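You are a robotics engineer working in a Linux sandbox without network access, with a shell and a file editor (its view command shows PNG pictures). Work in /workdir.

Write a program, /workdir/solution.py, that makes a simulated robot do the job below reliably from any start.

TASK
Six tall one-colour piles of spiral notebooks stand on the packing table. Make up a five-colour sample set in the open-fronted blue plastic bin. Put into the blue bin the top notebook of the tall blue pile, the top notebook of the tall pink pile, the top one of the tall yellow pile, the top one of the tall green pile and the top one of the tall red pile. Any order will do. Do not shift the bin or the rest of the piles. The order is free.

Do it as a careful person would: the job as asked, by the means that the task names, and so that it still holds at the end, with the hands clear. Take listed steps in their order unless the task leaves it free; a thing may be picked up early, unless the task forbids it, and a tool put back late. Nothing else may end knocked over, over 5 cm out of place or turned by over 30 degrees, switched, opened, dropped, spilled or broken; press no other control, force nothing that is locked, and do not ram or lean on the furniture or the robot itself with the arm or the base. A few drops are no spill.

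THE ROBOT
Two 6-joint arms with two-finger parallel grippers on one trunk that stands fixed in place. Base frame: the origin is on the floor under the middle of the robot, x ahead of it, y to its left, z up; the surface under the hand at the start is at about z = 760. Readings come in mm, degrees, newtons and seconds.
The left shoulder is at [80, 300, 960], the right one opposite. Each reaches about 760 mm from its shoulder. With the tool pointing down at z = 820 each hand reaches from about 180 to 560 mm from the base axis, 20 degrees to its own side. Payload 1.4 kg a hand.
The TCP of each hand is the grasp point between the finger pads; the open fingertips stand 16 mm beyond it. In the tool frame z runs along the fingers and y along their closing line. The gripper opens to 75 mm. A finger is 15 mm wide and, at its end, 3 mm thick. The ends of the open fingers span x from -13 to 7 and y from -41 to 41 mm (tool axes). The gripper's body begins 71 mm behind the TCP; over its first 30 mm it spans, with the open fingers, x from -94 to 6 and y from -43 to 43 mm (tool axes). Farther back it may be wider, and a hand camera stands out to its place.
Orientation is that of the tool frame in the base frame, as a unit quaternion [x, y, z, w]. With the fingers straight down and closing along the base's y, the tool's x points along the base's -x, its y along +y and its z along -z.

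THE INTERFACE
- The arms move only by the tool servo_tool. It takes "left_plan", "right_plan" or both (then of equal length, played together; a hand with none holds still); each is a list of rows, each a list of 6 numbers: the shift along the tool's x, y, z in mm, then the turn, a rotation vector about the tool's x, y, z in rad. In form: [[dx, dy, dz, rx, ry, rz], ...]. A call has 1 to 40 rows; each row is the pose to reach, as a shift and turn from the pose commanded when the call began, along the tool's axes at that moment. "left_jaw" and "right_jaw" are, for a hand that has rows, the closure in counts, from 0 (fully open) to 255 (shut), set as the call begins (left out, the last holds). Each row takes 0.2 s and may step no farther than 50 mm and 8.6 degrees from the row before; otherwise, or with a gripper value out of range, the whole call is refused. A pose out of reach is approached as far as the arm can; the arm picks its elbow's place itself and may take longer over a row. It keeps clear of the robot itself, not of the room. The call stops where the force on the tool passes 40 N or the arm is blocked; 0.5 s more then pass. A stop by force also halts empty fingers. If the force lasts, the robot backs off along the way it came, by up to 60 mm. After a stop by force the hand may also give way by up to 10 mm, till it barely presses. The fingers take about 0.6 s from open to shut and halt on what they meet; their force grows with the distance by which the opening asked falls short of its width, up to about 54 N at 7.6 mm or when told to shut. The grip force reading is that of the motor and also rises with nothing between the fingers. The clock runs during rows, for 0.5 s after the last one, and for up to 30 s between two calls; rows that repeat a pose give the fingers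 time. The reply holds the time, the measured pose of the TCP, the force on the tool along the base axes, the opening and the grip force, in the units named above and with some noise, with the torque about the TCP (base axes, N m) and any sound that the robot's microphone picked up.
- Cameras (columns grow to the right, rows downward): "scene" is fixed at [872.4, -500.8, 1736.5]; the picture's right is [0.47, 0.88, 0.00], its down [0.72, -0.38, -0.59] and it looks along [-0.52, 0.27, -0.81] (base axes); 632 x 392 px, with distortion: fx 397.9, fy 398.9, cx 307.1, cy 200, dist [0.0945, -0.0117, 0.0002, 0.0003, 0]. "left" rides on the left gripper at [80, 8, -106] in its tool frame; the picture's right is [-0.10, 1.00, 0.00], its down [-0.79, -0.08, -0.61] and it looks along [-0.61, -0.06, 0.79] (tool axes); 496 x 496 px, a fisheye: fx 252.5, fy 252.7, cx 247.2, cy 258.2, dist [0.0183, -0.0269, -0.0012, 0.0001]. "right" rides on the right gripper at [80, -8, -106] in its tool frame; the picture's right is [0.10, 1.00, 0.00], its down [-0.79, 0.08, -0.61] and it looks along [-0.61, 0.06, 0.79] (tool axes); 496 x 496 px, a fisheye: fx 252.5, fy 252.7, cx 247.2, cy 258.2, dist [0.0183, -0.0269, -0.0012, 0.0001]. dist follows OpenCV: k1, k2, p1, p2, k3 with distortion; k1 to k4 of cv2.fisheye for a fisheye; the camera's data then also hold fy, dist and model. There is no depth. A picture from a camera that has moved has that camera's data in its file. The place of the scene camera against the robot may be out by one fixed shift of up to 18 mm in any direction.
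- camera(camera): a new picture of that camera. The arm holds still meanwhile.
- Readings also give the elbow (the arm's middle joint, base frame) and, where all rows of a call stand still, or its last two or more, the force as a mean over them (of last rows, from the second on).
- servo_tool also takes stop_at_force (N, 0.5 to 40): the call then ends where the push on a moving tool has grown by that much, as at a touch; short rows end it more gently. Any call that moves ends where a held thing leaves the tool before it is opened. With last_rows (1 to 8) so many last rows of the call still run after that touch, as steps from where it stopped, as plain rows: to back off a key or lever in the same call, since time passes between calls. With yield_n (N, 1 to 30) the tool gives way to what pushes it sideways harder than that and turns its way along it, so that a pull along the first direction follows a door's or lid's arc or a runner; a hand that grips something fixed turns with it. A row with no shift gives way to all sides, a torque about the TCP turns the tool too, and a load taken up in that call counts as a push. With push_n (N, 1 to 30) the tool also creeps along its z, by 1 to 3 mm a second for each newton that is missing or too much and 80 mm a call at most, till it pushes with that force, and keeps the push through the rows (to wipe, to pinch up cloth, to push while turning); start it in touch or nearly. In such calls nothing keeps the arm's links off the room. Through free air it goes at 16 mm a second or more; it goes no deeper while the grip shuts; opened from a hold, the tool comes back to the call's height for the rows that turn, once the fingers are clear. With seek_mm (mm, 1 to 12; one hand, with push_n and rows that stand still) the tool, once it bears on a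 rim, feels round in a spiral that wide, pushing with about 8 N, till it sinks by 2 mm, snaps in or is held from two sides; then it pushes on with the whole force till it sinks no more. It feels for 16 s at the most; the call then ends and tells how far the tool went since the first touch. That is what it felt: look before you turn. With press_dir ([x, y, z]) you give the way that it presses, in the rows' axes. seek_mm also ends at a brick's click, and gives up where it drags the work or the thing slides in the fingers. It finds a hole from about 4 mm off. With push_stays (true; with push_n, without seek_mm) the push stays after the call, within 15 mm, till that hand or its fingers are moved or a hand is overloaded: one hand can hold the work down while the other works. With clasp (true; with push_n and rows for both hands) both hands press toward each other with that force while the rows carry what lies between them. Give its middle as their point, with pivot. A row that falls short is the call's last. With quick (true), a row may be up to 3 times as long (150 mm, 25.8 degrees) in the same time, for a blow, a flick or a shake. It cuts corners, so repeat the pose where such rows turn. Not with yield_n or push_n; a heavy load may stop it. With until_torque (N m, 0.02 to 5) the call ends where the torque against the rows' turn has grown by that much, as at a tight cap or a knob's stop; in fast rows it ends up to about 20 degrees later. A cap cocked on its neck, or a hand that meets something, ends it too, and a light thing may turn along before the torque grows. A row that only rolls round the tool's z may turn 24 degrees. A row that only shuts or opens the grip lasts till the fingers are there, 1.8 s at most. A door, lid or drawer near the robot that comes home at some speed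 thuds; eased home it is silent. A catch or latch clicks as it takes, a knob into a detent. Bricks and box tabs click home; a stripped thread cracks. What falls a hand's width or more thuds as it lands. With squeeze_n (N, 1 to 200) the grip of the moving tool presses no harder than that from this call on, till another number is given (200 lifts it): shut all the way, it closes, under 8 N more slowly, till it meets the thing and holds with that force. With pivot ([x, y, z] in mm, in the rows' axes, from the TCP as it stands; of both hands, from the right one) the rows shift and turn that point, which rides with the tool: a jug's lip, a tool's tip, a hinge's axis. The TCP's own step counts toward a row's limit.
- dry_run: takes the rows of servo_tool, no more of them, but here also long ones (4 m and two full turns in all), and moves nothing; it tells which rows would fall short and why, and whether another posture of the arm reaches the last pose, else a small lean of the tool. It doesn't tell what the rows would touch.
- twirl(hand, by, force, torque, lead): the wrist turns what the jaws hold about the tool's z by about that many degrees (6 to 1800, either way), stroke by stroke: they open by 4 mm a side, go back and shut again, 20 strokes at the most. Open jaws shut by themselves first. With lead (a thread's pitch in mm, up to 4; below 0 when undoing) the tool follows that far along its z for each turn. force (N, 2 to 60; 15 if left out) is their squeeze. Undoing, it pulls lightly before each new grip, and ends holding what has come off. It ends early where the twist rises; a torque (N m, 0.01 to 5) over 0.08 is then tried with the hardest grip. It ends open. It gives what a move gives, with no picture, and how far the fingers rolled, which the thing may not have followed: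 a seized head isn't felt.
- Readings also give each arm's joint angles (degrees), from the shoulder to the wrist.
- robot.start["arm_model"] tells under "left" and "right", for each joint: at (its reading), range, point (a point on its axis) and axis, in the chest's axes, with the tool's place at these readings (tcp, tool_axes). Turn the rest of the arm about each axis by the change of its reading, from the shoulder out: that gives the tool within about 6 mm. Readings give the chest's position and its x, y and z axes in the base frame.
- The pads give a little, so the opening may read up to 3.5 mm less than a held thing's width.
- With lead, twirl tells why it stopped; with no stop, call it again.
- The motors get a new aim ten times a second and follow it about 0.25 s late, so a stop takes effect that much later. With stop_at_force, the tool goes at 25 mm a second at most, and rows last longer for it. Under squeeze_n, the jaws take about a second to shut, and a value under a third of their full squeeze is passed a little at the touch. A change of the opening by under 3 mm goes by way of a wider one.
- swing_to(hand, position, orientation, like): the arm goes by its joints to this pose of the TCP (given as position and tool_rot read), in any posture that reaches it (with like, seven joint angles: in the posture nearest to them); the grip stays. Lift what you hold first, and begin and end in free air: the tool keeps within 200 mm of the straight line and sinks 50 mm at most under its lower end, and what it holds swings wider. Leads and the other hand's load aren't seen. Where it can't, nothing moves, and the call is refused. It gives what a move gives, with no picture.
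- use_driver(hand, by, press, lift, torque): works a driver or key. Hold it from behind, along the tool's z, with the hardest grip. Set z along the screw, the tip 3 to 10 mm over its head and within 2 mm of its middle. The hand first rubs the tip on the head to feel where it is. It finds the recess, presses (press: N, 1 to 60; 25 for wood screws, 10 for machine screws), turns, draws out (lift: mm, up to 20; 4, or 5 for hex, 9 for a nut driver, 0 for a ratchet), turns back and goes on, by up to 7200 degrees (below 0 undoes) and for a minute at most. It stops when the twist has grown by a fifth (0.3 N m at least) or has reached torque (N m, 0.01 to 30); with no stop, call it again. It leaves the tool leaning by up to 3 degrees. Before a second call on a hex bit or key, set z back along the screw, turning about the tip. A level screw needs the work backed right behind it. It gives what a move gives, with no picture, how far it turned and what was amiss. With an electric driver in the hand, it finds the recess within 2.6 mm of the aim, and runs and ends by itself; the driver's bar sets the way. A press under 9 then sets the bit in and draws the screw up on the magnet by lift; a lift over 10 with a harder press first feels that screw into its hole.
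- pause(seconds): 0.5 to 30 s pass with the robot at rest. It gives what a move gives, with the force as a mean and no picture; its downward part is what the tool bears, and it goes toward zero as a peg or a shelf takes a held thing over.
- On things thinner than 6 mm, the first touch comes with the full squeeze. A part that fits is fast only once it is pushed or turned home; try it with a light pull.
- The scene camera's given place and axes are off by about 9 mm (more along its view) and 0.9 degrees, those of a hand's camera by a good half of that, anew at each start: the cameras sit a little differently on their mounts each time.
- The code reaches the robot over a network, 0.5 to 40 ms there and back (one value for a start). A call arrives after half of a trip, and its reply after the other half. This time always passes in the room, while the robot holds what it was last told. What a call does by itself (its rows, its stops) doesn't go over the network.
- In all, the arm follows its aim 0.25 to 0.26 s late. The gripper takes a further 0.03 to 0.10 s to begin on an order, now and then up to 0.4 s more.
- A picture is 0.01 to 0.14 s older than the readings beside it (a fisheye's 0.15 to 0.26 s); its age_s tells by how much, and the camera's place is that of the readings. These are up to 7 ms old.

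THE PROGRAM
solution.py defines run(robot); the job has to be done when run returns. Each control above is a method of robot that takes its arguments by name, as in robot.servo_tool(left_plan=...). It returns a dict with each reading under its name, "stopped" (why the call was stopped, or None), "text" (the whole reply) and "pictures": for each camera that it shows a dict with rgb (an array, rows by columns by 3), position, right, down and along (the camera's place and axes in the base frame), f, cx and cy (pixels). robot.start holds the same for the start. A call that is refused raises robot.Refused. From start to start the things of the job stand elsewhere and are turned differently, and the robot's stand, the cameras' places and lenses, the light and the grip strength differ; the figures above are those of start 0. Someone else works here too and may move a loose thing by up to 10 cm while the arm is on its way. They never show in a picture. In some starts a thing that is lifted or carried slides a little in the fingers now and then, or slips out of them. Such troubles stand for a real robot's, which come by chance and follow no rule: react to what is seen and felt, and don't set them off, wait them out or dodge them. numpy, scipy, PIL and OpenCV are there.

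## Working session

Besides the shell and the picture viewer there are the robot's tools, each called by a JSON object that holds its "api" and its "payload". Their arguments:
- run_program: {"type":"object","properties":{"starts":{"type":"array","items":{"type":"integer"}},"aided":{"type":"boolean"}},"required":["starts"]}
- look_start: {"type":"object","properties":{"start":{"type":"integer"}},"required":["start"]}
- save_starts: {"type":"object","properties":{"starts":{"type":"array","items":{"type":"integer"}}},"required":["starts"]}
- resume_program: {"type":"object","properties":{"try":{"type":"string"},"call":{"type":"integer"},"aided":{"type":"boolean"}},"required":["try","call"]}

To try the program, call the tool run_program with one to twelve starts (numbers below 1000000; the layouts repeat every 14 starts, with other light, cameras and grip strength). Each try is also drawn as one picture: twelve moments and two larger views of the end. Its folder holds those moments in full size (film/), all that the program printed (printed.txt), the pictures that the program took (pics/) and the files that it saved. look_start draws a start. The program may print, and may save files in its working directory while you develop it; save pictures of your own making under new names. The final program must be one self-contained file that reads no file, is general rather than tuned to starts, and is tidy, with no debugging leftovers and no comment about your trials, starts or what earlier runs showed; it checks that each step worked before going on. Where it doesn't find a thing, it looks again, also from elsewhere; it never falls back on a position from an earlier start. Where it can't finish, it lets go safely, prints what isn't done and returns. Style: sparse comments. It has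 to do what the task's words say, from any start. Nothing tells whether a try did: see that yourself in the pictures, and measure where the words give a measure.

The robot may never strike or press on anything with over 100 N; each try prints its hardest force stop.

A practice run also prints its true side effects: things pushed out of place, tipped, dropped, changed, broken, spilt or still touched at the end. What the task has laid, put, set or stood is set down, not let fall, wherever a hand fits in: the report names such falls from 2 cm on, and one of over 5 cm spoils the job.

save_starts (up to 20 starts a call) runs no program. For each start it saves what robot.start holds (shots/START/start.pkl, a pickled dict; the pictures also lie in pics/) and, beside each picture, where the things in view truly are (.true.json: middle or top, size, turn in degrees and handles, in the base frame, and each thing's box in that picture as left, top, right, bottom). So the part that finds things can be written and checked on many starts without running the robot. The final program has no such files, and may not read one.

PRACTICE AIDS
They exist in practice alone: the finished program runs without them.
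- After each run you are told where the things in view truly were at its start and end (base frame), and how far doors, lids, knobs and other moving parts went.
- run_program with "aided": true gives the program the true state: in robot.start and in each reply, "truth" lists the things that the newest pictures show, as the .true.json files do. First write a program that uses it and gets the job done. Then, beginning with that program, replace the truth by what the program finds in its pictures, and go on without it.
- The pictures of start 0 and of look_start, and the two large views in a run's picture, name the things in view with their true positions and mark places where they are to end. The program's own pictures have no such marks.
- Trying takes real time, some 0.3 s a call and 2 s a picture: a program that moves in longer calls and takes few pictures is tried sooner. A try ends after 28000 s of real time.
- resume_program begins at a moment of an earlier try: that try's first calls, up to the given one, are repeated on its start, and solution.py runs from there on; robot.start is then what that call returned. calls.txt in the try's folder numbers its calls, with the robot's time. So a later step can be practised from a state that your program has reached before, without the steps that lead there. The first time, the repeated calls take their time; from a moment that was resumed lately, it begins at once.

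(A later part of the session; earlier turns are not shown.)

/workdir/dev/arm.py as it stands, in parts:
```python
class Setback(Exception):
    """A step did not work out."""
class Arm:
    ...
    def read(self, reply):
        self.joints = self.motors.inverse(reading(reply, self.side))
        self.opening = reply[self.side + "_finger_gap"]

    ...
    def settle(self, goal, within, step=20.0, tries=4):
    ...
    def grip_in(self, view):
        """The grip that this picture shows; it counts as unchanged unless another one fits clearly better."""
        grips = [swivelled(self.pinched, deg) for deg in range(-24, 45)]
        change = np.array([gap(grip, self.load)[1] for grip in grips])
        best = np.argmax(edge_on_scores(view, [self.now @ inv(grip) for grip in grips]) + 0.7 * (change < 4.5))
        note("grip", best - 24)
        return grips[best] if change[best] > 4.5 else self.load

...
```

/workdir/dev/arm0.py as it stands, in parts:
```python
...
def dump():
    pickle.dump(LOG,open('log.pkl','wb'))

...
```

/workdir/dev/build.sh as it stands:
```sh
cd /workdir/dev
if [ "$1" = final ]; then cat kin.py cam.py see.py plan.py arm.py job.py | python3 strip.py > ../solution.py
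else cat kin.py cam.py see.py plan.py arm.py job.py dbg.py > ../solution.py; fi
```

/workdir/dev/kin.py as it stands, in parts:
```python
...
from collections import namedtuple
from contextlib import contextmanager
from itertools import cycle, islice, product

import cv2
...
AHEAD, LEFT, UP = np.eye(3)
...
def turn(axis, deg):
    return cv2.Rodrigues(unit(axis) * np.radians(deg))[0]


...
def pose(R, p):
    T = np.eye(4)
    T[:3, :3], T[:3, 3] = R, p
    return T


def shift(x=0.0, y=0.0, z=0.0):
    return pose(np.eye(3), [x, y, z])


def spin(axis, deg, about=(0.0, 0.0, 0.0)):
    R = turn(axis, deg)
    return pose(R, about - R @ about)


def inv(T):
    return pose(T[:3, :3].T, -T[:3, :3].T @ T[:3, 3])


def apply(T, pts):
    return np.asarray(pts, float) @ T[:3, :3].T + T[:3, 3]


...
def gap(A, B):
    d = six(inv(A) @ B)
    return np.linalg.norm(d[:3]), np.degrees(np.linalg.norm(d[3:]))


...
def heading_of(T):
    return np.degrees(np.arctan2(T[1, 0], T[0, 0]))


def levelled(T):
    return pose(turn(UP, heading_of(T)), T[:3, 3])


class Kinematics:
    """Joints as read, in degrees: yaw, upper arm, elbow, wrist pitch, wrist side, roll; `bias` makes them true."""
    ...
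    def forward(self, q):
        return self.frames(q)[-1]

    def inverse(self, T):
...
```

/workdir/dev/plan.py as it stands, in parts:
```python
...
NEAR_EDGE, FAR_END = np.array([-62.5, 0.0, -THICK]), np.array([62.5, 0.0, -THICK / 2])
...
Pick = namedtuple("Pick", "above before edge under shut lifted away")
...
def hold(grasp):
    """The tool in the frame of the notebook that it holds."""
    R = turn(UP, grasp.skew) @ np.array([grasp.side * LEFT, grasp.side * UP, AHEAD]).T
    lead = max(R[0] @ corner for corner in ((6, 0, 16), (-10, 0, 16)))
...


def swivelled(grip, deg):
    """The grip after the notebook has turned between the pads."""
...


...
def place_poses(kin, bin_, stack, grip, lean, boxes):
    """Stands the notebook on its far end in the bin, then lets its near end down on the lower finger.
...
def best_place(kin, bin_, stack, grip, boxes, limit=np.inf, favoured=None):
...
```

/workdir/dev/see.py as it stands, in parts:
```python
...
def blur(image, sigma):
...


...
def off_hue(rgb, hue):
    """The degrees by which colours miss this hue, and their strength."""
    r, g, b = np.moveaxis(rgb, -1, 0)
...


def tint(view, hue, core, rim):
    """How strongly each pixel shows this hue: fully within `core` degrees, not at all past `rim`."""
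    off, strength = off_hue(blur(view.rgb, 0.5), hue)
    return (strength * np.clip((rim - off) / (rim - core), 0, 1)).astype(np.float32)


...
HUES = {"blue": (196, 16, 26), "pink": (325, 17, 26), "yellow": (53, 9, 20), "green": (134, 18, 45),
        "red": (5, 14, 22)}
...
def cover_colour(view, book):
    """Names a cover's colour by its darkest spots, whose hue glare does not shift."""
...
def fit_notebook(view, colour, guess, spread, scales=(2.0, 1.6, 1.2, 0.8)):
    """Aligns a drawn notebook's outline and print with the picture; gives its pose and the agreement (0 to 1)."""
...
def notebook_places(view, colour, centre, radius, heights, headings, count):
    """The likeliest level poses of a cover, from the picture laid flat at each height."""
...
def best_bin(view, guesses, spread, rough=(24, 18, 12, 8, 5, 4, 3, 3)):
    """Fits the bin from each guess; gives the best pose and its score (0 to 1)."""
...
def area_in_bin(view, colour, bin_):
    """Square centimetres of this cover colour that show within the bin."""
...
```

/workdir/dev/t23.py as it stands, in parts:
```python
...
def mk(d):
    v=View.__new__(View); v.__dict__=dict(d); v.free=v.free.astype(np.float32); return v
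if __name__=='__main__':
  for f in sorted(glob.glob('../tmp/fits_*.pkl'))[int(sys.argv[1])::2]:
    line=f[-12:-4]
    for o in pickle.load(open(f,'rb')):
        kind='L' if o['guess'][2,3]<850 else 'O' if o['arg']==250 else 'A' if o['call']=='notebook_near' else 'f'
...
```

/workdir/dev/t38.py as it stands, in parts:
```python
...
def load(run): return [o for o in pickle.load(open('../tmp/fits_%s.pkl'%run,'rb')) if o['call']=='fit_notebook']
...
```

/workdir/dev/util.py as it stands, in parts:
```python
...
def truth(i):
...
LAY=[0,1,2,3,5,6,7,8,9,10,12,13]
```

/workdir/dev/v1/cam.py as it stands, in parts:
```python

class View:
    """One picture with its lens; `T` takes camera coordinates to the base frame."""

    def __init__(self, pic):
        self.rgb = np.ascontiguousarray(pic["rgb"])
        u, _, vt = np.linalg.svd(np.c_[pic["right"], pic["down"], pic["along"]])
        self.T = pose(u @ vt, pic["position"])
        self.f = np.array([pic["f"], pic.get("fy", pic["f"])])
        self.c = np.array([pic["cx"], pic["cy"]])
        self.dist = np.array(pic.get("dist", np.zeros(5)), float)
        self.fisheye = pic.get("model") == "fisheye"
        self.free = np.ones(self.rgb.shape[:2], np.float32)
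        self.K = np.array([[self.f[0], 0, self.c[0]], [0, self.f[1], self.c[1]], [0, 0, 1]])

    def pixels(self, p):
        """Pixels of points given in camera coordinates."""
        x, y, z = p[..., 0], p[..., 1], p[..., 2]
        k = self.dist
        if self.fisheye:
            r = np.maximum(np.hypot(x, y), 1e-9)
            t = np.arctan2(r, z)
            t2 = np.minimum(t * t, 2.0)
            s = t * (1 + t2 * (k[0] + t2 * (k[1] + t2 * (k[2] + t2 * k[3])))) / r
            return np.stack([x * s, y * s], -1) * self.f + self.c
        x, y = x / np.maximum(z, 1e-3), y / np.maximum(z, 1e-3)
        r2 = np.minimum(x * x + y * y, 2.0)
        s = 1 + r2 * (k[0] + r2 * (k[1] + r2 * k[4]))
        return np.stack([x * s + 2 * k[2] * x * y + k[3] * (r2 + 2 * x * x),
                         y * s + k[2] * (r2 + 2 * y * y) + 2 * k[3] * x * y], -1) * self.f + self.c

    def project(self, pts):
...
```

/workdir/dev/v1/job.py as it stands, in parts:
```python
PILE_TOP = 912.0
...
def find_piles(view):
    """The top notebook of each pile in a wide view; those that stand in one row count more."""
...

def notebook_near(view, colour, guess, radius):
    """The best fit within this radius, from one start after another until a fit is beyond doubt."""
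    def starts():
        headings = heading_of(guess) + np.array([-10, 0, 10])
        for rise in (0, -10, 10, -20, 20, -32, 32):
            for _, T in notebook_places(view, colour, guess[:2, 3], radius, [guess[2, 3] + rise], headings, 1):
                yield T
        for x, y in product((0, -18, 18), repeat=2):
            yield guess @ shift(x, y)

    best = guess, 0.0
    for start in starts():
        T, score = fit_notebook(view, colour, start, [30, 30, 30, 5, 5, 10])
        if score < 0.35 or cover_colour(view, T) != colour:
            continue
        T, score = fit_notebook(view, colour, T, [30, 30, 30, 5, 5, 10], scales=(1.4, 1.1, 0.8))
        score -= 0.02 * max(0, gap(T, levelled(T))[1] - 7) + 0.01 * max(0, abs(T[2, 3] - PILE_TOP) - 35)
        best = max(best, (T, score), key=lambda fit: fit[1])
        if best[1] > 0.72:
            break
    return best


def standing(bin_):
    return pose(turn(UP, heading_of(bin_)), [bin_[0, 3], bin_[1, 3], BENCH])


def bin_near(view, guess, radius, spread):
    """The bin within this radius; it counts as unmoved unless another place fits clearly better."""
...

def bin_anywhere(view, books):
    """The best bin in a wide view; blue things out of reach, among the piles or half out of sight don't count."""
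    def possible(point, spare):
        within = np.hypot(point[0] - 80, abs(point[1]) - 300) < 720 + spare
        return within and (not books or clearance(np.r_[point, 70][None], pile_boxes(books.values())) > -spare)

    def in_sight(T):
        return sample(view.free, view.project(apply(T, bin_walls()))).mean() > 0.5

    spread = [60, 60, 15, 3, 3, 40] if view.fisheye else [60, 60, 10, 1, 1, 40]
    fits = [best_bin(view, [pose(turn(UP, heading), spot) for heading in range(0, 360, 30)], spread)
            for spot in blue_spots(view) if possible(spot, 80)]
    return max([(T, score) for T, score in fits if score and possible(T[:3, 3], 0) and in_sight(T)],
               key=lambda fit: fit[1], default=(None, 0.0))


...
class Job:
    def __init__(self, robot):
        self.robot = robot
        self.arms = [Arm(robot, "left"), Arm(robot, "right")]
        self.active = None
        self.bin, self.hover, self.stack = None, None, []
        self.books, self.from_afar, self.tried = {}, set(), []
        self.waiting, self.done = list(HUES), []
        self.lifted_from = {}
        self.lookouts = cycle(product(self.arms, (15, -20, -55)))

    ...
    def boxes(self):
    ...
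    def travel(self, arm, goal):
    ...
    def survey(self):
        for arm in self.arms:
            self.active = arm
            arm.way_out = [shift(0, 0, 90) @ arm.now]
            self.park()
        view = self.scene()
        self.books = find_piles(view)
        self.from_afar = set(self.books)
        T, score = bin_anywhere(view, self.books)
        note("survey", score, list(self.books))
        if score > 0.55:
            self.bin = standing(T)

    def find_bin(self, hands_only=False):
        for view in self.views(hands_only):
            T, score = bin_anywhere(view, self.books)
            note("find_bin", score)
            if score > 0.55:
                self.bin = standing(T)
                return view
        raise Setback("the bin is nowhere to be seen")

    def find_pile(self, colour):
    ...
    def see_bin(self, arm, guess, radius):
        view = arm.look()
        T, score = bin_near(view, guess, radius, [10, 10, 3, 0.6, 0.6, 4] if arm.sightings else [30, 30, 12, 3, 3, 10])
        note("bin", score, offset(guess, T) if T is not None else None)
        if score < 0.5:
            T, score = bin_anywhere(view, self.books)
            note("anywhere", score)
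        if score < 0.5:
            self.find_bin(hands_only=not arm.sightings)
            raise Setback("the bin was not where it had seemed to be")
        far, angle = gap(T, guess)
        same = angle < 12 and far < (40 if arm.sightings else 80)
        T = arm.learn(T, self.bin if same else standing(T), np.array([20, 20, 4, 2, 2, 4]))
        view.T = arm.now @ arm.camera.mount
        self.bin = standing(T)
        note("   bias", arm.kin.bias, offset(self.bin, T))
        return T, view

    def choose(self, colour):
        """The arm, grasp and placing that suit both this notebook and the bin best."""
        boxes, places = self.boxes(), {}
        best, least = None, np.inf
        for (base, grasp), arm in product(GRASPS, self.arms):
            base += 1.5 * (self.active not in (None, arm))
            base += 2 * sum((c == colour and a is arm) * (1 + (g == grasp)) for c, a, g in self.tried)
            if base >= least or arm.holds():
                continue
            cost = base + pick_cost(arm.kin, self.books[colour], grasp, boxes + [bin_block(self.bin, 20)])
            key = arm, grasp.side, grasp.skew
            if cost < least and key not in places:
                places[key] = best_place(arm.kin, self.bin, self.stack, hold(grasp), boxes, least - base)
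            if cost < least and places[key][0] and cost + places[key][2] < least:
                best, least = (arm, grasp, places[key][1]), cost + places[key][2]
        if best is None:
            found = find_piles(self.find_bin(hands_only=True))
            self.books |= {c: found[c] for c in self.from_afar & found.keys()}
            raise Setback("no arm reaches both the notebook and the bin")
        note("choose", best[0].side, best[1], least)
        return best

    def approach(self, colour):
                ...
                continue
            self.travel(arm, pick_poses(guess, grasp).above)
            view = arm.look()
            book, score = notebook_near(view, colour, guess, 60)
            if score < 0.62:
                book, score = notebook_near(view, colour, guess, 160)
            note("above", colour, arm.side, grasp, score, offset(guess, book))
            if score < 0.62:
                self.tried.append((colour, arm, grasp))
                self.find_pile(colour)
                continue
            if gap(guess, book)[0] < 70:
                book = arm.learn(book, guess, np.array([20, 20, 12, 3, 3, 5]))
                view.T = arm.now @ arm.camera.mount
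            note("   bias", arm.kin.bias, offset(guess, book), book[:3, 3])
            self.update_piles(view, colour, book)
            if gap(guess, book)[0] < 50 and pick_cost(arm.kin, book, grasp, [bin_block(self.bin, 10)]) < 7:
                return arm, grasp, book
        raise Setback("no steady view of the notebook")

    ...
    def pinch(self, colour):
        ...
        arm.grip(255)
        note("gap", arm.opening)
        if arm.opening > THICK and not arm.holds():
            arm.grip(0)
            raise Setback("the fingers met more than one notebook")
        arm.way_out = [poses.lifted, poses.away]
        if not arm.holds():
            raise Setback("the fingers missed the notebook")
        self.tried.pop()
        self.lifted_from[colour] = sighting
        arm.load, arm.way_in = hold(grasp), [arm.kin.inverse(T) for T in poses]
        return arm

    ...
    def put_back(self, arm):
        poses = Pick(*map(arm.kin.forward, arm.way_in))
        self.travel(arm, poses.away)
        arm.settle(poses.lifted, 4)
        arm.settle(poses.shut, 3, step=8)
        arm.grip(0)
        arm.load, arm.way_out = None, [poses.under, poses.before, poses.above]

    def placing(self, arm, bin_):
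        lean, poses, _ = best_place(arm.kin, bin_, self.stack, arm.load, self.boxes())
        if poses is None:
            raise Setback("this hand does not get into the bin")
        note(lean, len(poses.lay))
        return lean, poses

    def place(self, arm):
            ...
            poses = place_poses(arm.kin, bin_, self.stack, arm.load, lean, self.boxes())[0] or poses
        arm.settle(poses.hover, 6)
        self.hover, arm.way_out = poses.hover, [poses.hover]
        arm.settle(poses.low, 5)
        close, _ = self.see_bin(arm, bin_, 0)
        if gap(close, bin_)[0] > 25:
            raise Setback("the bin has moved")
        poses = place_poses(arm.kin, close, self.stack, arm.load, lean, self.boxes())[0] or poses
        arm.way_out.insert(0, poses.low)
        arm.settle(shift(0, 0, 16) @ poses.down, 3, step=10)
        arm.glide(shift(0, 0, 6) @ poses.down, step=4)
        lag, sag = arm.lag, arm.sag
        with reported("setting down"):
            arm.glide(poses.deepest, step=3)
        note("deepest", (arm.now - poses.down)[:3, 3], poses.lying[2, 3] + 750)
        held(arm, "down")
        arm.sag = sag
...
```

```bash
cd /workdir/dev && python3 - <<'E'
def sub(f,a,b,n=1):
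    s=open(f).read(); assert s.count(a)==n,(f,a,s.count(a)); open(f,'w').write(s.replace(a,b))
sub('job.py','''    spread = [60, 60, 15, 3, 3, 40] if view.fisheye else [60, 60, 10, 1, 1, 40]
    fits = [best_bin(view, [pose(turn(UP, heading), spot) for heading in range(0, 360, 30)], spread)
''','''    fits = [best_bin(view, [pose(turn(UP, heading), spot) for heading in range(0, 360, 30)], wide_spread(view))
''')
sub('job.py','''def bin_anywhere(view, books):''','''def wide_spread(view):
    return [60, 60, 15, 3, 3, 40] if view.fisheye else [60, 60, 10, 1, 1, 40]


def bin_anywhere(view, books):''')
sub('job.py','''        self.bin, self.hover, self.stack = None, None, []
''','''        self.bin, self.backward, self.hover, self.stack = None, np.zeros(3), None, []
''')
sub('job.py','''        T, score = bin_anywhere(view, self.books)
        note("survey"''','''        T, score = self.search_bin(view)
        note("survey"''')
sub('job.py','''            T, score = bin_anywhere(view, self.books)
            note("find_bin"''','''            T, score = self.search_bin(view)
            note("find_bin"''')
sub('job.py','''    def find_bin(self, hands_only=False):''','''    def right_way_round(self, view, T, score, spread):
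        """The bin's ends look alike from some places, so every picture has its say on which is the back."""
        if T is None:
            return T, score
        turned, rival = best_bin(view, [T @ spin(UP, 180) @ shift(x) for x in (-25, 25)], spread)
        if max(score, rival) > 0.5:
            self.backward += (score - rival) * T[:3, 0]
        note("   way", score, rival, float(self.backward @ T[:3, 0]))
        return (T, score) if self.backward @ T[:3, 0] >= 0 else (turned, rival)

    def search_bin(self, view):
        return self.right_way_round(view, *bin_anywhere(view, self.books), wide_spread(view))

    def find_bin(self, hands_only=False):''')
sub('job.py','''        T, score = bin_near(view, guess, radius, [10, 10, 3, 0.6, 0.6, 4] if arm.sightings else [30, 30, 12, 3, 3, 10])
''','''        spread = [10, 10, 3, 0.6, 0.6, 4] if arm.sightings else [30, 30, 12, 3, 3, 10]
        T, score = self.right_way_round(view, *bin_near(view, guess, radius, spread), spread)
''')
sub('job.py','''            T, score = bin_anywhere(view, self.books)
            note("anywhere"''','''            T, score = self.search_bin(view)
            note("anywhere"''')
sub('job.py','''        arm.load, arm.way_in = hold(grasp), [arm.kin.inverse(T) for T in poses]
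''','''        arm.load = arm.pinched = hold(grasp)
        arm.way_in = [arm.kin.inverse(T) for T in poses]
''')
sub('job.py','''        poses = Pick(*map(arm.kin.forward, arm.way_in))
''','''        poses = Pick(*[arm.kin.forward(q) @ inv(arm.pinched) @ arm.load for q in arm.way_in])
''')
s=open('job.py').read()
a=s.index('    def placing(self'); b=s.index('        arm.way_out.insert(0, poses.low)')
s=s[:a]+'''    def placing(self, arm, bin_, favoured=None):
        lean, poses, _ = best_place(arm.kin, bin_, self.stack, arm.load, self.boxes(), favoured=favoured)
        if poses is None:
            raise Setback("this hand does not get into the bin")
        note(lean, len(poses.lay))
        return lean, poses

    def line_up(self, arm):
        """Carries the notebook over the bin, till neither the bin nor the grip as seen calls for another place."""
        bin_ = self.bin
        lean, poses = self.placing(arm, bin_)
        for radius in (90, 0, 0, 0):
            self.travel(arm, poses.hover)
            bin_, view = self.see_bin(arm, bin_, radius)
            arm.load = arm.grip_in(view)
            lean, poses = self.placing(arm, bin_, lean)
            far, angle = gap(arm.now, poses.hover)
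            if far < 45 and angle < 12:
                return bin_, lean, poses
        raise Setback("no steady view of the bin and the notebook")

    def place(self, arm):
        """Stands the notebook in the bin, loosens the grip and lets the notebook down on the lower finger."""
        bin_, lean, poses = self.line_up(arm)
        arm.settle(poses.hover, 6)
        self.hover, arm.way_out = poses.hover, [poses.hover]
        arm.settle(poses.low, 5)
        close, view = self.see_bin(arm, bin_, 0)
        if max(gap(close, bin_)) > 25:
            raise Setback("the bin has moved")
        if gap(arm.grip_in(view), arm.load)[1] > 12:
            raise Setback("the notebook has turned in the fingers")
        poses = place_poses(arm.kin, close, self.stack, arm.load, lean, self.boxes())[0] or poses
'''+s[b:]
open('job.py','w').write(s)
E
cat > t86.py <<'E'
# placing with swivelled grips, on the true layouts
__name__='x'; exec(open('t23.py').read())
def note(*a): pass
for lay in LAY:
    i=[j for j in range(15,56) if j%14==lay and glob.glob(f'../shots/{j}/pics/000_scene.true.json')][0]
    B,bin_=truth(i)
    J=Job.__new__(Job); J.books=B; J.bin=bin_; J.stack=[]; J.active=None; J.tried=[]
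    class A:
        def __init__(s,side): s.side=side; s.kin=Kinematics(side)
        def holds(s): return False
    J.arms=[A('left'),A('right')]; line='%2d'%lay
    for c in ('blue','yellow','red'):
        arm,grasp,pl=J.choose(c); line+=' | %s %s'%(arm.side[0],tuple(grasp))
        for d in (-15,10,20,30):
            lean,p,cost=best_place(arm.kin,bin_,[],swivelled(hold(grasp),d),J.boxes()); line+=' %4.1f'%cost
    print(line,flush=True)
E
python3 t86.py
```

```text
 0 | r (1, 25, -10)  6.3  5.1  7.4  inf | r (-1, 25, 10) 11.9  8.1 10.0  inf | r (-1, 15, 10) 11.9  8.1 10.0  inf
 1 | r (1, 25, 0) 12.2  4.1  5.1  7.4 | r (1, 20, 0) 12.2  4.1  5.1  7.4 | l (-1, 25, 0) 12.9  4.1  5.1 10.6
 2 | r (1, 25, -20) 14.7  7.4  inf  inf | r (-1, 25, 20) 12.5  9.4  inf  inf | r (-1, 25, 20) 12.5  9.4  inf  inf
 3 | r (-1, 25, 0) 12.9  4.1  5.1 10.4 | l (-1, 25, 0) 15.9  4.1  6.4 11.8 | l (1, 25, 0) 12.2  4.1  5.1 10.6
 5 | l (1, 20, -10)  5.7  5.1 10.0  inf | l (1, 25, 0) 12.2  4.1  5.1 10.6 | l (1, 25, 0) 12.2  4.1  5.1 10.6
 6 | r (1, 25, 0) 12.9  4.1  5.1 14.7 | l (1, 25, 0) 12.9  4.1  5.1 10.4 | l (1, 25, 0) 12.9  4.1  5.1 10.4
 7 | l (1, 25, 0) 11.8  4.1  5.1  7.4 | l (1, 25, 0) 11.8  4.1  5.1  7.4 | l (1, 25, 0) 11.8  4.1  5.1  7.4
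 8 | r (1, 25, 0) 12.2  4.1  5.1 10.6 | l (1, 35, -10)  8.5  5.1 10.0  inf | l (1, 25, -10)  8.5  5.1 10.0  inf
 9 | r (1, 25, 0) 12.2  4.1  5.1  7.4 | r (1, 15, 0) 12.2  4.1  5.1  7.4 | l (-1, 25, 0) 12.9  4.1  5.1 10.4
10 | r (-1, 25, 0) 14.7  4.1  5.1  7.4 | r (-1, 30, 0) 14.7  4.1  5.1  7.4 | r (-1, 15, 10)  6.4  5.1  7.4  inf
12 | r (1, 25, 0) 12.8  4.1  5.1  7.4 | r (1, 20, 0) 12.8  4.1  5.1  7.4 | l (-1, 25, 0) 12.9  4.1  5.1 10.6
13 | r (-1, 25, 10) 11.2  5.1 10.0  inf | r (-1, 25, 10) 11.2  5.1 10.0  inf | r (-1, 15, 20)  6.3  9.4  inf  inf
```

```bash
cd /workdir/dev && python3 - <<'E'
def sub(f,a,b,n=1):
    s=open(f).read(); assert s.count(a)==n,(f,a,s.count(a)); open(f,'w').write(s.replace(a,b))
sub('cam.py','''class View:''','''def balanced(rgb):
    """The picture with its commonest near-grey brought to a slightly warm white, whatever the camera's cast."""
    spots = cv2.GaussianBlur(rgb, (0, 0), 2)[::4, ::4].reshape(-1, 3)
    chroma = np.log(np.vstack([spots[(spots.min(1) > 30) & (spots.max(1) < 235)], np.ones(3)]))
    chroma -= chroma.mean(1, keepdims=True)
    grey = np.zeros(3)
    for _ in range(5):
        grey = np.average(chroma, 0, np.exp(-np.square((chroma - grey) / 0.12).sum(1)))
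    gain = np.exp([0.05, 0, -0.08] - grey)
    return np.clip(rgb * gain / gain.min() + 0.5, 0, 255).astype(np.uint8)


class View:''')
sub('cam.py','''self.rgb = np.ascontiguousarray(pic["rgb"])''','''self.rgb = balanced(np.ascontiguousarray(pic["rgb"]))''')
E
cat > t87.py <<'E'
__name__='x'; exec(open('t23.py').read())
np.set_printoptions(precision=2)
def grey(rgb):
    spots = cv2.GaussianBlur(rgb, (0, 0), 2)[::4, ::4].reshape(-1, 3)
    chroma = np.log(np.vstack([spots[(spots.min(1) > 30) & (spots.max(1) < 235)], np.ones(3)]))
    chroma -= chroma.mean(1, keepdims=True)
    g = np.zeros(3)
    for _ in range(5):
        w=np.exp(-np.square((chroma - g) / 0.12).sum(1)); g = np.average(chroma, 0, w)
    return (g-g[1])[::2], w.mean()
allv={'scene':[], 'left':[], 'right':[]}
for d in sorted(glob.glob('../runs/02[01]_*')+glob.glob('../runs/018_*')):
    line=d[8:]
    for c in ('scene','left','right'):
        G=[grey(cv2.imread(f)[:,:,::-1].copy()) for f in sorted(glob.glob(d+'/pics/*_%s.png'%c))]
        g=np.array([x[0] for x in G]); allv[c].append(np.median(g,0))
        line+=' %s %s ±%.2f w%.2f'%(c[0],np.median(g,0),np.abs(g-np.median(g,0)).max(),min(x[1] for x in G))
    print(line)
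for c in allv: print(c,np.mean(allv[c],0),np.std(allv[c],0))
E
python3 t87.py
```

```text
018_start115 s [ 0.03 -0.09] ±0.00 w0.56 l [-0.01 -0.06] ±0.06 w0.47 r [ 0.03 -0.1 ] ±0.08 w0.58
018_start117 s [ 0.11 -0.14] ±0.00 w0.74 l [ 0.05 -0.1 ] ±0.02 w0.54 r [-0.04 -0.04] ±0.02 w0.55
018_start118 s [-0.02 -0.02] ±0.01 w0.61 l [-0.03 -0.03] ±0.06 w0.52 r [-0.02 -0.02] ±0.04 w0.57
018_start119 s [ 0.06 -0.08] ±0.01 w0.58 l [ 0.07 -0.1 ] ±0.04 w0.47 r [ 0.03 -0.04] ±0.00 w0.75
018_start120 s [ 0.05 -0.1 ] ±0.00 w0.70 l [ 0.03 -0.09] ±0.04 w0.58 r [ 0.01 -0.06] ±0.03 w0.58
018_start121 s [-0.01 -0.05] ±0.00 w0.68 l [ 0.02 -0.07] ±0.05 w0.58 r [-0.01 -0.03] ±0.03 w0.58
018_start122 s [ 0.03 -0.07] ±0.01 w0.70 l [ 0.04 -0.1 ] ±0.00 w0.85 r [ 0.11 -0.11] ±0.00 w0.59
018_start124 s [ 0.03 -0.08] ±0.00 w0.43 l [ 0.03 -0.08] ±0.03 w0.59 r [ 0.03 -0.11] ±0.02 w0.55
018_start125 s [ 0.08 -0.04] ±0.00 w0.57 l [ 0.05 -0.07] ±0.00 w0.85 r [ 0.03 -0.04] ±0.04 w0.56
018_start126 s [ 0.02 -0.05] ±0.01 w0.57 l [ 0.02 -0.08] ±0.00 w0.83 r [ 0.05 -0.07] ±0.02 w0.55
018_start127 s [ 0.04 -0.06] ±0.00 w0.56 l [ 0.08 -0.08] ±0.04 w0.56 r [ 0.07 -0.07] ±0.02 w0.59
018_start128 s [-0.04  0.01] ±0.00 w0.69 l [ 0.02 -0.04] ±0.00 w0.86 r [ 0.04 -0.05] ±0.04 w0.46
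020_start143 s [ 0.04 -0.1 ] ±0.00 w0.68 l [ 0.06 -0.1 ] ±0.04 w0.51 r [ 0.07 -0.08] ±0.00 w0.80
020_start145 s [ 0.01 -0.07] ±0.00 w0.69 l [ 0.04 -0.08] ±0.02 w0.58 r [ 0.05 -0.09] ±0.00 w0.84
020_start146 s [ 0.04 -0.08] ±0.00 w0.67 l [ 0.05 -0.07] ±0.04 w0.58 r [ 0.12 -0.08] ±0.02 w0.57
020_start147 s [ 0.06 -0.12] ±0.00 w0.55 l [ 0.02 -0.05] ±0.04 w0.50 r [ 0.08 -0.07] ±0.00 w0.82
020_start148 s [ 0.05 -0.09] ±0.00 w0.67 l [ 0.03 -0.04] ±0.03 w0.60 r [ 0.1  -0.07] ±0.02 w0.61
020_start149 s [ 0.11 -0.13] ±0.00 w0.69 l [ 0.09 -0.14] ±0.02 w0.60 r [ 0.14 -0.13] ±0.02 w0.58
020_start150 s [ 0.03 -0.  ] ±0.00 w0.55 l [ 0.06 -0.04] ±0.00 w0.87 r [0.05 0.01] ±0.03 w0.55
020_start152 s [ 0.03 -0.07] ±0.00 w0.53 l [ 0.04 -0.06] ±0.04 w0.63 r [ 0.07 -0.08] ±0.02 w0.57
020_start153 s [ 0.02 -0.05] ±0.00 w0.66 l [ 0.04 -0.11] ±0.00 w0.80 r [ 0.01 -0.07] ±0.03 w0.61
020_start154 s [-0.02 -0.02] ±0.01 w0.58 l [ 0.01 -0.03] ±0.00 w0.83 r [ 0.07 -0.03] ±0.03 w0.56
020_start155 s [ 0.05 -0.09] ±0.00 w0.72 l [ 0.06 -0.03] ±0.02 w0.58 r [-0.1   0.05] ±0.02 w0.62
020_start156 s [ 0.05 -0.1 ] ±0.00 w0.59 l [ 0.09 -0.16] ±0.00 w0.87 r [ 0.05 -0.08] ±0.03 w0.49
021_start145 s [ 0.01 -0.07] ±0.00 w0.69 l [ 0.04 -0.08] ±0.02 w0.54 r [ 0.05 -0.09] ±0.00 w0.84
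021_start147 s [ 0.06 -0.12] ±0.00 w0.55 l [ 0.02 -0.05] ±0.05 w0.51 r [ 0.08 -0.07] ±0.00 w0.82
021_start148 s [ 0.05 -0.09] ±0.00 w0.67 l [ 0.03 -0.04] ±0.03 w0.59 r [ 0.1  -0.07] ±0.02 w0.59
021_start155 s [ 0.05 -0.09] ±0.00 w0.72 l [ 0.06 -0.03] ±0.02 w0.57 r [-0.1   0.05] ±0.02 w0.59
scene [ 0.04 -0.07] [0.03 0.04]
left [ 0.04 -0.07] [0.03 0.03]
right [ 0.04 -0.06] [0.06 0.04]
```

```bash
cd /workdir/dev && sed -i 's/np.exp(\[0.05, 0, -0.08\] - grey)/np.exp([0.04, 0, -0.07] - grey)/' cam.py && cat > t88.py <<'E'
# notebook fit regression: variants of balance / glare floor
__name__='x'; exec(open('t23.py').read())
import time
cv2.setNumThreads(1)
FLOOR=0
def tint(view, hue, core, rim):
    rgb=blur(view.rgb, 0.5)
    off, strength = off_hue(rgb, hue)
    if FLOOR:
        burnt=np.clip((np.median(rgb,-1)-238)/12,0,1)*np.clip(strength/15,0,1)
        strength=np.maximum(strength,FLOOR*burnt)
    return (strength * np.clip((rim - off) / (rim - core), 0, 1)).astype(np.float32)
R=pickle.load(open('../tmp/ref%s.pkl'%sys.argv[1],'rb'))
def miss(T,o): return np.linalg.norm(apply(T,NEAR_EDGE)-apply(o['ref'],NEAR_EDGE))
out={}
for wb,FLOOR in ((0,0),(1,0),(1,80)):
    res=[]; t=time.time()
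    for o in R:
        v=mk(o['view'])
        if wb: v.rgb=balanced(v.rgb)
        T,s=notebook_near(v,o['colour'],o['guess'],60) if o['call']=='notebook_near' else fit_notebook(v,o['colour'],o['guess'],[10,10,10,3,3,4])
        res.append((o['run'],o['i'],o['colour'],o['call'],miss(T,o),s))
    out[wb,FLOOR]=res
    pickle.dump(out,open('../tmp/reg%s.pkl'%sys.argv[1],'wb'))
print(len(R),time.time()-t)
E
cat > t89.py <<'E'
import pickle,numpy as np
np.set_printoptions(precision=2,suppress=True,linewidth=200)
O=[pickle.load(open('/workdir/tmp/reg%d.pkl'%i,'rb')) for i in (0,1)]
K=[k for k in O[0] if k in O[1]]; R={k:O[0][k]+O[1][k] for k in K}
for k in K:
    a=np.array([r[4:] for r in R[k]]); print(k,len(a),'miss',np.percentile(a[:,0],[50,90,99]),'score',np.percentile(a[:,1],[1,5,25,50]),{c[0]:round(float(np.mean([r[5] for r in R[k] if r[2]==c])),3) for c in ('blue','pink','yellow','green','red')})
for rows in zip(*[R[k] for k in K]):
    if any(r[4]>5 or r[5]<0.66 for r in rows): print(rows[0][0][4:],rows[0][1],rows[0][2],rows[0][3][0],' '.join('%.0f/%.2f'%r[4:] for r in rows))
E
(OMP_NUM_THREADS=1 python3 t88.py 0 & OMP_NUM_THREADS=1 python3 t88.py 1; wait); python3 t89.py
```

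```text
243 138.08224964141846
251 164.93049836158752
(0, 0) 494 miss [0.43 1.33 3.23] score [0.75 0.78 0.81 0.83] {'b': 0.824, 'p': 0.833, 'y': 0.834, 'g': 0.805, 'r': 0.835}
(1, 0) 494 miss [0.45 1.55 4.04] score [0.74 0.78 0.81 0.83] {'b': 0.824, 'p': 0.832, 'y': 0.828, 'g': 0.805, 'r': 0.835}
(1, 80) 494 miss [0.45 1.56 4.72] score [0.72 0.78 0.81 0.83] {'b': 0.824, 'p': 0.827, 'y': 0.827, 'g': 0.805, 'r': 0.834}
start108 9 blue n 5/0.80 5/0.80 5/0.80
start118 125 red n 7/0.82 7/0.81 6/0.78
start119 72 yellow f 1/0.50 1/0.46 0/0.77
start119 141 yellow n 10/0.51 12/0.25 10/0.49
start119 145 yellow n 2/0.86 1/0.86 12/0.48
start119 148 yellow f 26/0.16 32/0.04 32/0.04
```

```bash
cd /workdir/dev && cat > t90.py <<'E'
__name__='x'; exec(open('t23.py').read())
ims=[]
for run,ids in (('018_start119',(72,141,145,148)),('021_start148',(66,140,158,160))):
    O=[o for o in pickle.load(open('../tmp/set_%s.pkl'%run,'rb')) if o['colour']=='yellow']
    for i in ids:
        o=[o for o in O if o['i']==i][0]; v=mk(o['view']); v.rgb=balanced(v.rgb)
        c=v.project(o['guess'][:3,3]).astype(int); c=np.clip(c,100,396)
        ims.append(cv2.resize(v.rgb[c[1]-100:c[1]+100,c[0]-100:c[0]+100,::-1],None,fx=2,fy=2,interpolation=cv2.INTER_CUBIC))
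cv2.imwrite('../tmp/a.png',np.vstack([np.hstack(ims[:4]),np.hstack(ims[4:])]))
E
python3 t90.py
```

```text
(no output)
```

View /workdir/tmp/a.png

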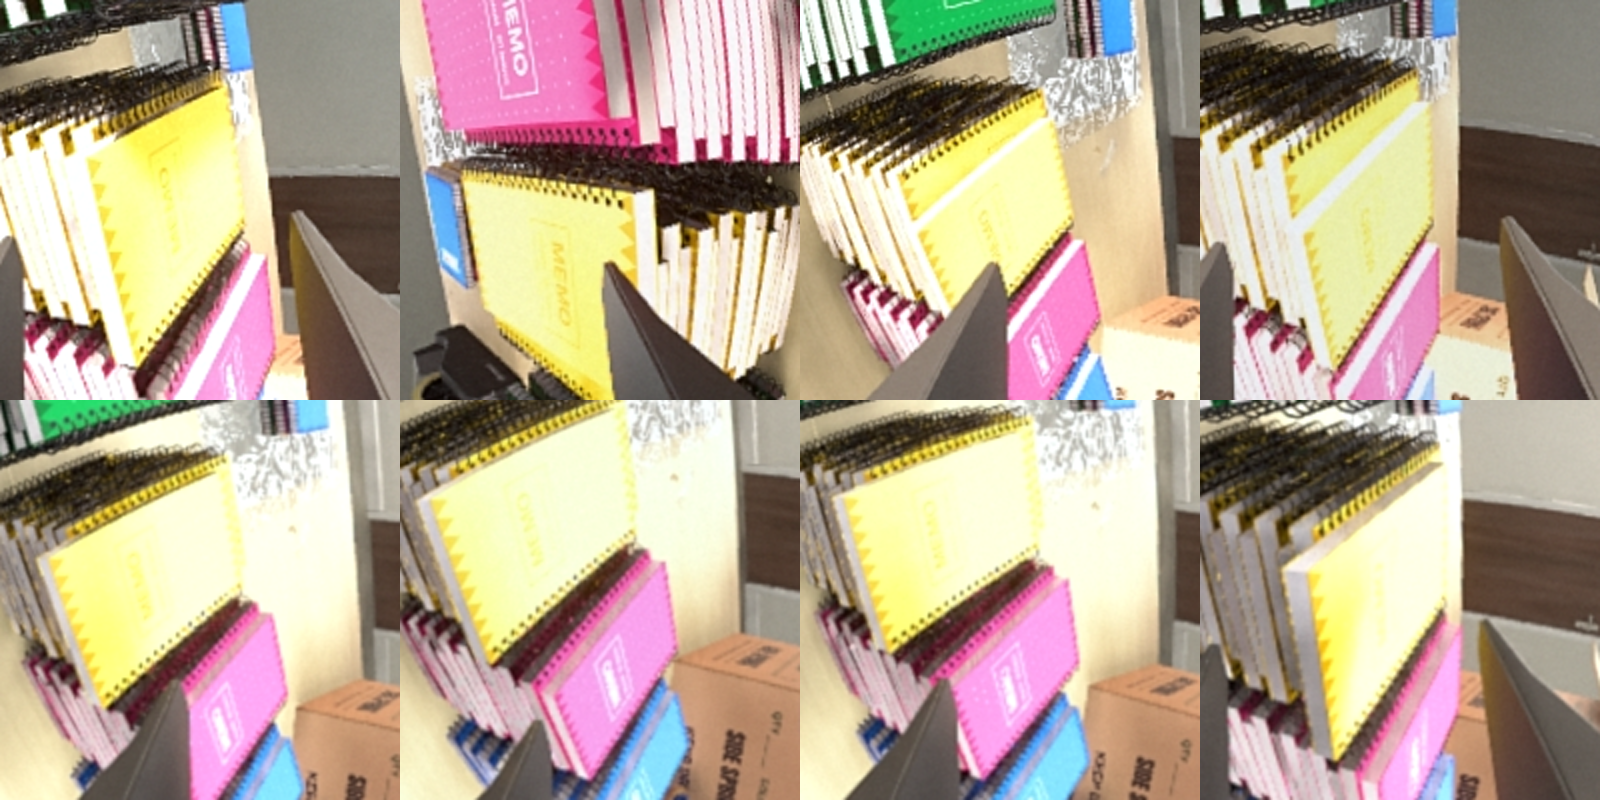

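```bash
cd /workdir/dev && python3 - <<'E'
def sub(f,a,b,n=1):
    s=open(f).read(); assert s.count(a)==n,(f,a,s.count(a)); open(f,'w').write(s.replace(a,b))
sub('kin.py','from contextlib import contextmanager\n','from contextlib import contextmanager\nfrom copy import copy\n')
sub('cam.py','''        self.free = np.ones(self.rgb.shape[:2], np.float32)
''','''        self.free, self.burnt_tint = np.ones(self.rgb.shape[:2], np.float32), 0.0
''')
sub('cam.py','''    def pixels(self, p):''','''    def in_glare(self):
        """The same picture, read so that pale and burnt-out colours count as strong ones."""
        twin = copy(self)
        twin.burnt_tint = 90.0
        return twin

    def pixels(self, p):''')
sub('see.py','''    off, strength = off_hue(blur(view.rgb, 0.5), hue)
    return (strength''','''    rgb = blur(view.rgb, 0.5)
    off, strength = off_hue(rgb, hue)
    if view.burnt_tint:
        burnt = np.clip((np.median(rgb, -1) - 238) / 12, 0, 1) * np.minimum(strength / 15, 1)
        strength = np.maximum(strength, view.burnt_tint * burnt)
    return (strength''')
s=open('job.py').read()
a=s.index('def notebook_near('); b=s.index('def standing(')
s=s[:a]+'''def notebook_near(view, colour, guess, radius):
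    """The best fit within this radius, from one start after another until a fit is beyond doubt."""
    def starts():
        headings, readings = heading_of(guess) + np.array([-10, 0, 10]), (view, view.in_glare())
        for rise, seen in product((0, -10, 10, -20, 20, -32, 32), readings):
            for _, T in notebook_places(seen, colour, guess[:2, 3], radius, [guess[2, 3] + rise], headings, 1):
                yield seen, T
        for x, y, seen in product((0, -18, 18), (0, -18, 18), readings):
            yield seen, guess @ shift(x, y)

    best = guess, 0.0
    for seen, start in starts():
        T, score = fit_notebook(seen, colour, start, [30, 30, 30, 5, 5, 10])
        if score < 0.35 or cover_colour(view, T) != colour:
            continue
        T, score = fit_notebook(seen, colour, T, [30, 30, 30, 5, 5, 10], scales=(1.4, 1.1, 0.8))
        score -= 0.02 * max(0, gap(T, levelled(T))[1] - 7) + 0.01 * max(0, abs(T[2, 3] - PILE_TOP) - 35)
        best = max(best, (T, score), key=lambda fit: fit[1])
        if best[1] > 0.72:
            break
    return best


'''+s[b:]
open('job.py','w').write(s)
sub('job.py','''            base += 2 * sum((c == colour and a is arm) * (1 + (g == grasp)) for c, a, g in self.tried)
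''','''            base += sum(1.5 * (a is arm) + 2.5 * (g.side == grasp.side) + (g == grasp) for a, g in self.tried[colour])
''')
sub('job.py','''        self.books, self.from_afar, self.tried = {}, set(), []
''','''        self.books, self.from_afar, self.tried = {}, set(), {colour: [] for colour in HUES}
''')
sub('job.py','''                self.tried.append((colour, arm, grasp))
                self.find_pile(colour)
                continue
''','''                self.tried[colour].append((arm, grasp))
                if len(self.tried[colour]) % 2 == 0:
                    self.find_pile(colour)
                continue
''')
sub('job.py','''        self.tried.append((colour, arm, grasp))
        for stage''','''        self.tried[colour].append((arm, grasp))
        for stage''')
sub('job.py','''self.tried.pop()''','''self.tried[colour].pop()''')
sub('t23.py','''v.free=v.free.astype(np.float32); return v''','''v.free=v.free.astype(np.float32)
def mk(d):
    v=View.__new__(View); v.__dict__=dict(d); v.free=v.free.astype(np.float32)
    if 'burnt_tint' not in d: v.burnt_tint=0.0; v.rgb=balanced(v.rgb)
    return v''')
E
cat > t91.py <<'E'
__name__='x'; exec(open('t23.py').read())
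cv2.setNumThreads(1)
for run,col in ((('018_start119','yellow'),('021_start148','yellow')),(('021_start155','yellow'),('021_start155','pink'),('019_start133','pink')))[int(sys.argv[1])]:
    O=[o for o in pickle.load(open('../tmp/set_%s.pkl'%run,'rb')) if o['colour']==col and o['arg']!=160]
    seen=set()
    for o in O:
        if o['i'] in seen: continue
        seen.add(o['i']); v=mk(o['view'])
        if o['call']=='notebook_near':
            T,s=notebook_near(v,col,o['guess'],60)
            if s<0.62: T,s=notebook_near(v,col,o['guess'],160)
        else:
            T,s=fit_notebook(v,col,o['guess'],[10,10,10,3,3,4])
            if s<0.74: T,s=max((T,s),notebook_near(v,col,o['guess'],45),key=lambda f:f[1])
        print(run,col,o['i'],o['call'][0],'was %.2f now %.2f'%(o['score'],s),apply(T,NEAR_EDGE).round(),heading_of(T).round(),flush=True)
E
(OMP_NUM_THREADS=1 python3 t91.py 0 >../tmp/o0 & OMP_NUM_THREADS=1 python3 t91.py 1 >../tmp/o1; wait); cat ../tmp/o0 ../tmp/o1
```

```text
018_start119 yellow 70 n was 0.55 now 0.80 [651. 184. 894.] 0.0
018_start119 yellow 72 f was 0.60 now 0.79 [644. 188. 894.] 0.0
018_start119 yellow 132 n was 0.76 now 0.85 [648. 183. 897.] -1.0
018_start119 yellow 135 n was 0.77 now 0.75 [644. 183. 898.] 1.0
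018_start119 yellow 141 n was 0.42 now 0.48 [656. 155. 900.] 9.0
018_start119 yellow 145 n was 0.63 now 0.86 [668. 152. 898.] 7.0
018_start119 yellow 148 f was 0.62 now 0.88 [664. 157. 898.] 7.0
018_start119 yellow 150 f was 0.85 now 0.88 [660. 154. 897.] 7.0
018_start119 yellow 152 f was 0.85 now 0.87 [660. 156. 896.] 7.0
018_start119 yellow 155 f was 0.88 now 0.87 [669. 160. 895.] 6.0
021_start148 yellow 66 n was 0.30 now 0.80 [652. 153. 892.] 3.0
021_start148 yellow 140 n was 0.00 now 0.81 [652. 159. 890.] 3.0
021_start148 yellow 158 n was 0.77 now 0.81 [651. 155. 889.] 3.0
021_start148 yellow 160 f was 0.36 now 0.83 [648. 154. 889.] 2.0
021_start155 yellow 61 n was 0.00 now 0.83 [652.  54. 891.] 0.0
021_start155 yellow 137 n was 0.84 now 0.84 [641.  46. 884.] 1.0
021_start155 yellow 139 f was 0.88 now 0.86 [639.  42. 886.] 2.0
021_start155 yellow 142 f was 0.87 now 0.85 [640.  43. 887.] 2.0
021_start155 yellow 144 f was 0.86 now 0.85 [640.  44. 886.] 2.0
021_start155 pink 35 n was 0.80 now 0.80 [660. -60. 897.] 0.0
021_start155 pink 37 f was 0.83 now 0.84 [658. -61. 901.] 0.0
021_start155 pink 39 f was 0.84 now 0.83 [659. -64. 900.] 0.0
021_start155 pink 41 f was 0.83 now 0.82 [659. -63. 900.] 0.0
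019_start133 pink 37 n was 0.82 now 0.81 [640.  54. 901.] -2.0
019_start133 pink 40 f was 0.00 now 0.82 [638.  60. 904.] -2.0
019_start133 pink 124 n was 0.83 now 0.83 [638.  60. 903.] -2.0
019_start133 pink 126 f was 0.85 now 0.85 [637.  65. 902.] -2.0
019_start133 pink 130 f was 0.83 now 0.83 [637.  66. 903.] -3.0
019_start133 pink 132 f was 0.81 now 0.81 [638.  67. 902.] -3.0
```

```bash
cd /workdir/dev && cat > t92.py <<'E'
# scene survey on all runs with and without balance
__name__='x'; exec(open('t23.py').read())
cv2.setNumThreads(1)
def note(*a): pass
_bal=balanced
items=[]
for d in sorted(glob.glob('../runs/01[389]_*')+glob.glob('../runs/021_*')):
    L=pickle.load(open(d+'/log.pkl','rb'))
    b=[u for u in L[0][1]['truth'] if u['name']=='parts bin'][0]; TB=pose(turn(UP,b['yaw']+90),b['centre'][:2]+[760])
    items.append((d[8:],[r['pictures'] for k,r in L if k=='look'][0]['scene'],TB))
for name,pic,TB in items[int(sys.argv[1])::2]:
    line=name
    for balanced in (lambda x:x,_bal):
        v=View(pic); J=Job.__new__(Job); J.books=find_piles(v); J.backward=np.zeros(3)
        T,s=J.search_bin(v); line+=' | %d %.2f m%.2f %s'%(len(J.books),s,np.linalg.norm(J.backward),None if T is None else np.round(gap(T,TB)))
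    print(line,flush=True)
E
cat > t93.py <<'E'
__name__='x'; exec(open('t23.py').read())
cv2.setNumThreads(1)
res=[]
for f in sorted(glob.glob('../tmp/bn_*.pkl'))[int(sys.argv[1])::2]:
    for o in pickle.load(open(f,'rb')):
        if o['T'] is None: continue
        v=mk(o['view']); T,s=bin_near(v,o['guess'],min(o['radius'],45),o['spread'])
        a=[area_in_bin(v,c,T) for c in HUES] if o['radius']==45 else None
        w=mk(o['view']); w.rgb=o['view']['rgb']; b=[area_in_bin(w,c,T) for c in HUES] if o['radius']==45 else None
        res.append((f[10:-4],o['i'],o['score'],s,gap(T,o['T'])[0],b,a))
pickle.dump(res,open('../tmp/br%s.pkl'%sys.argv[1],'wb'))
E
(OMP_NUM_THREADS=1 python3 t92.py 0 >../tmp/o0 & OMP_NUM_THREADS=1 python3 t92.py 1 >../tmp/o1; wait); cat ../tmp/o0 ../tmp/o1
(OMP_NUM_THREADS=1 python3 t93.py 0 & OMP_NUM_THREADS=1 python3 t93.py 1; wait); python3 - <<'E'
import pickle,numpy as np
R=sum([pickle.load(open('/workdir/tmp/br%d.pkl'%i,'rb')) for i in (0,1)],[])
a=np.array([r[2:5] for r in R]); print(np.percentile(a,[0,1,5,50,95,99,100],axis=0).round(2))
print([(r[0][9:],r[1],round(r[2],2),round(r[3],2),round(r[4])) for r in R if r[4]>7 or r[3]<r[2]-0.06])
for k in (5,6):
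    A=np.sort([r[k] for r in R if r[k]],1); print(np.percentile(A[:,-1],[0,5,50]).round(),np.percentile(A[:,-2],[50,95,100]).round())
E
```

```text
013_start101 | 5 0.71 m0.04 [22.  2.] | 5 0.76 m0.06 [17.  2.]
013_start104 | 5 0.81 m0.22 [39.  2.] | 5 0.83 m0.21 [35.  2.]
013_start106 | 5 0.89 m0.06 [16.  2.] | 5 0.90 m0.06 [13.  2.]
013_start108 | 5 0.92 m0.15 [15.  1.] | 5 0.92 m0.15 [14.  1.]
013_start111 | 5 0.90 m0.16 [13.  3.] | 5 0.92 m0.15 [12.  3.]
013_start113 | 5 0.93 m0.22 [22.  1.] | 5 0.94 m0.22 [26.  1.]
018_start115 | 5 0.80 m0.06 [16.  1.] | 5 0.80 m0.06 [15.  1.]
018_start118 | 5 0.85 m0.23 [29.  2.] | 5 0.82 m0.22 [36.  2.]
018_start120 | 5 0.91 m0.05 [23.  2.] | 5 0.91 m0.04 [22.  2.]
018_start122 | 5 0.55 m0.05 [38.  2.] | 5 0.55 m0.05 [38.  2.]
018_start125 | 5 0.89 m0.05 [6. 4.] | 5 0.92 m0.05 [4. 4.]
018_start127 | 5 0.93 m0.20 [20.  4.] | 5 0.93 m0.20 [20.  4.]
019_start119 | 5 0.20 m0.00 [75. 89.] | 5 0.18 m0.00 [75. 91.]
019_start133 | 5 0.78 m0.19 [29.  2.] | 5 0.79 m0.19 [28.  2.]
019_start139 | 5 0.20 m0.00 [103.  51.] | 5 0.20 m0.00 [103.  51.]
019_start141 | 5 0.94 m0.15 [32.  2.] | 5 0.94 m0.17 [34.  2.]
021_start145 | 5 0.95 m0.04 [14.  1.] | 5 0.94 m0.04 [15.  1.]
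021_start148 | 5 0.90 m0.18 [25.  1.] | 5 0.91 m0.19 [23.  1.]
013_start103 | 5 0.92 m0.08 [8. 1.] | 5 0.92 m0.08 [8. 1.]
013_start105 | 5 0.94 m0.16 [14.  2.] | 5 0.94 m0.16 [15.  2.]
013_start107 | 4 0.94 m0.22 [24.  1.] | 4 0.96 m0.22 [24.  1.]
013_start110 | 5 0.94 m0.18 [26.  2.] | 5 0.94 m0.18 [33.  2.]
013_start112 | 5 0.91 m0.11 [17.  1.] | 5 0.91 m0.11 [14.  2.]
013_start114 | 5 0.96 m0.17 [30.  2.] | 5 0.96 m0.17 [29.  2.]
018_start117 | 5 0.80 m0.13 [40.  1.] | 5 0.88 m0.12 [19.  1.]
018_start119 | 5 0.20 m0.00 [75. 89.] | 5 0.20 m0.00 [75. 89.]
018_start121 | 5 0.92 m0.07 [26.  1.] | 5 0.92 m0.08 [26.  1.]
018_start124 | 5 0.94 m0.23 [19.  0.] | 5 0.94 m0.23 [19.  0.]
018_start126 | 5 0.94 m0.09 [35.  2.] | 5 0.95 m0.09 [35.  2.]
018_start128 | 5 0.85 m0.11 [18.  3.] | 5 0.92 m0.12 [16.  3.]
019_start122 | 5 0.55 m0.05 [38.  2.] | 5 0.55 m0.05 [38.  2.]
019_start136 | 5 0.91 m0.12 [40.  1.] | 5 0.91 m0.12 [40.  1.]
019_start140 | 5 0.94 m0.23 [20.  2.] | 5 0.95 m0.23 [20.  2.]
019_start142 | 5 0.92 m0.08 [10.  0.] | 5 0.91 m0.08 [7. 0.]
021_start147 | 5 0.66 m0.03 [ 22. 180.] | 5 0.72 m0.03 [ 22. 180.]
021_start155 | 5 0.95 m0.15 [10.  1.] | 5 0.95 m0.15 [11.  2.]
[[0.45 0.46 0.  ]
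 [0.68 0.69 0.  ]
 [0.73 0.75 0.03]
 [0.84 0.84 0.58]
 [0.94 0.93 2.09]
 [0.95 0.95 4.21]
 [0.97 0.97 7.3 ]]
[('117', 26, np.float64(0.82), np.float64(0.75), 1), ('147', 26, np.float64(0.45), np.float64(0.46), 7)]
[56. 71. 88.] [ 2. 72. 78.]
[58. 71. 88.] [ 3. 72. 77.]
```

```bash
cd /workdir/dev && sh build.sh && python3 -c "
import ast;ast.parse(open('/workdir/solution.py').read())"
```

```text
(no output)
```

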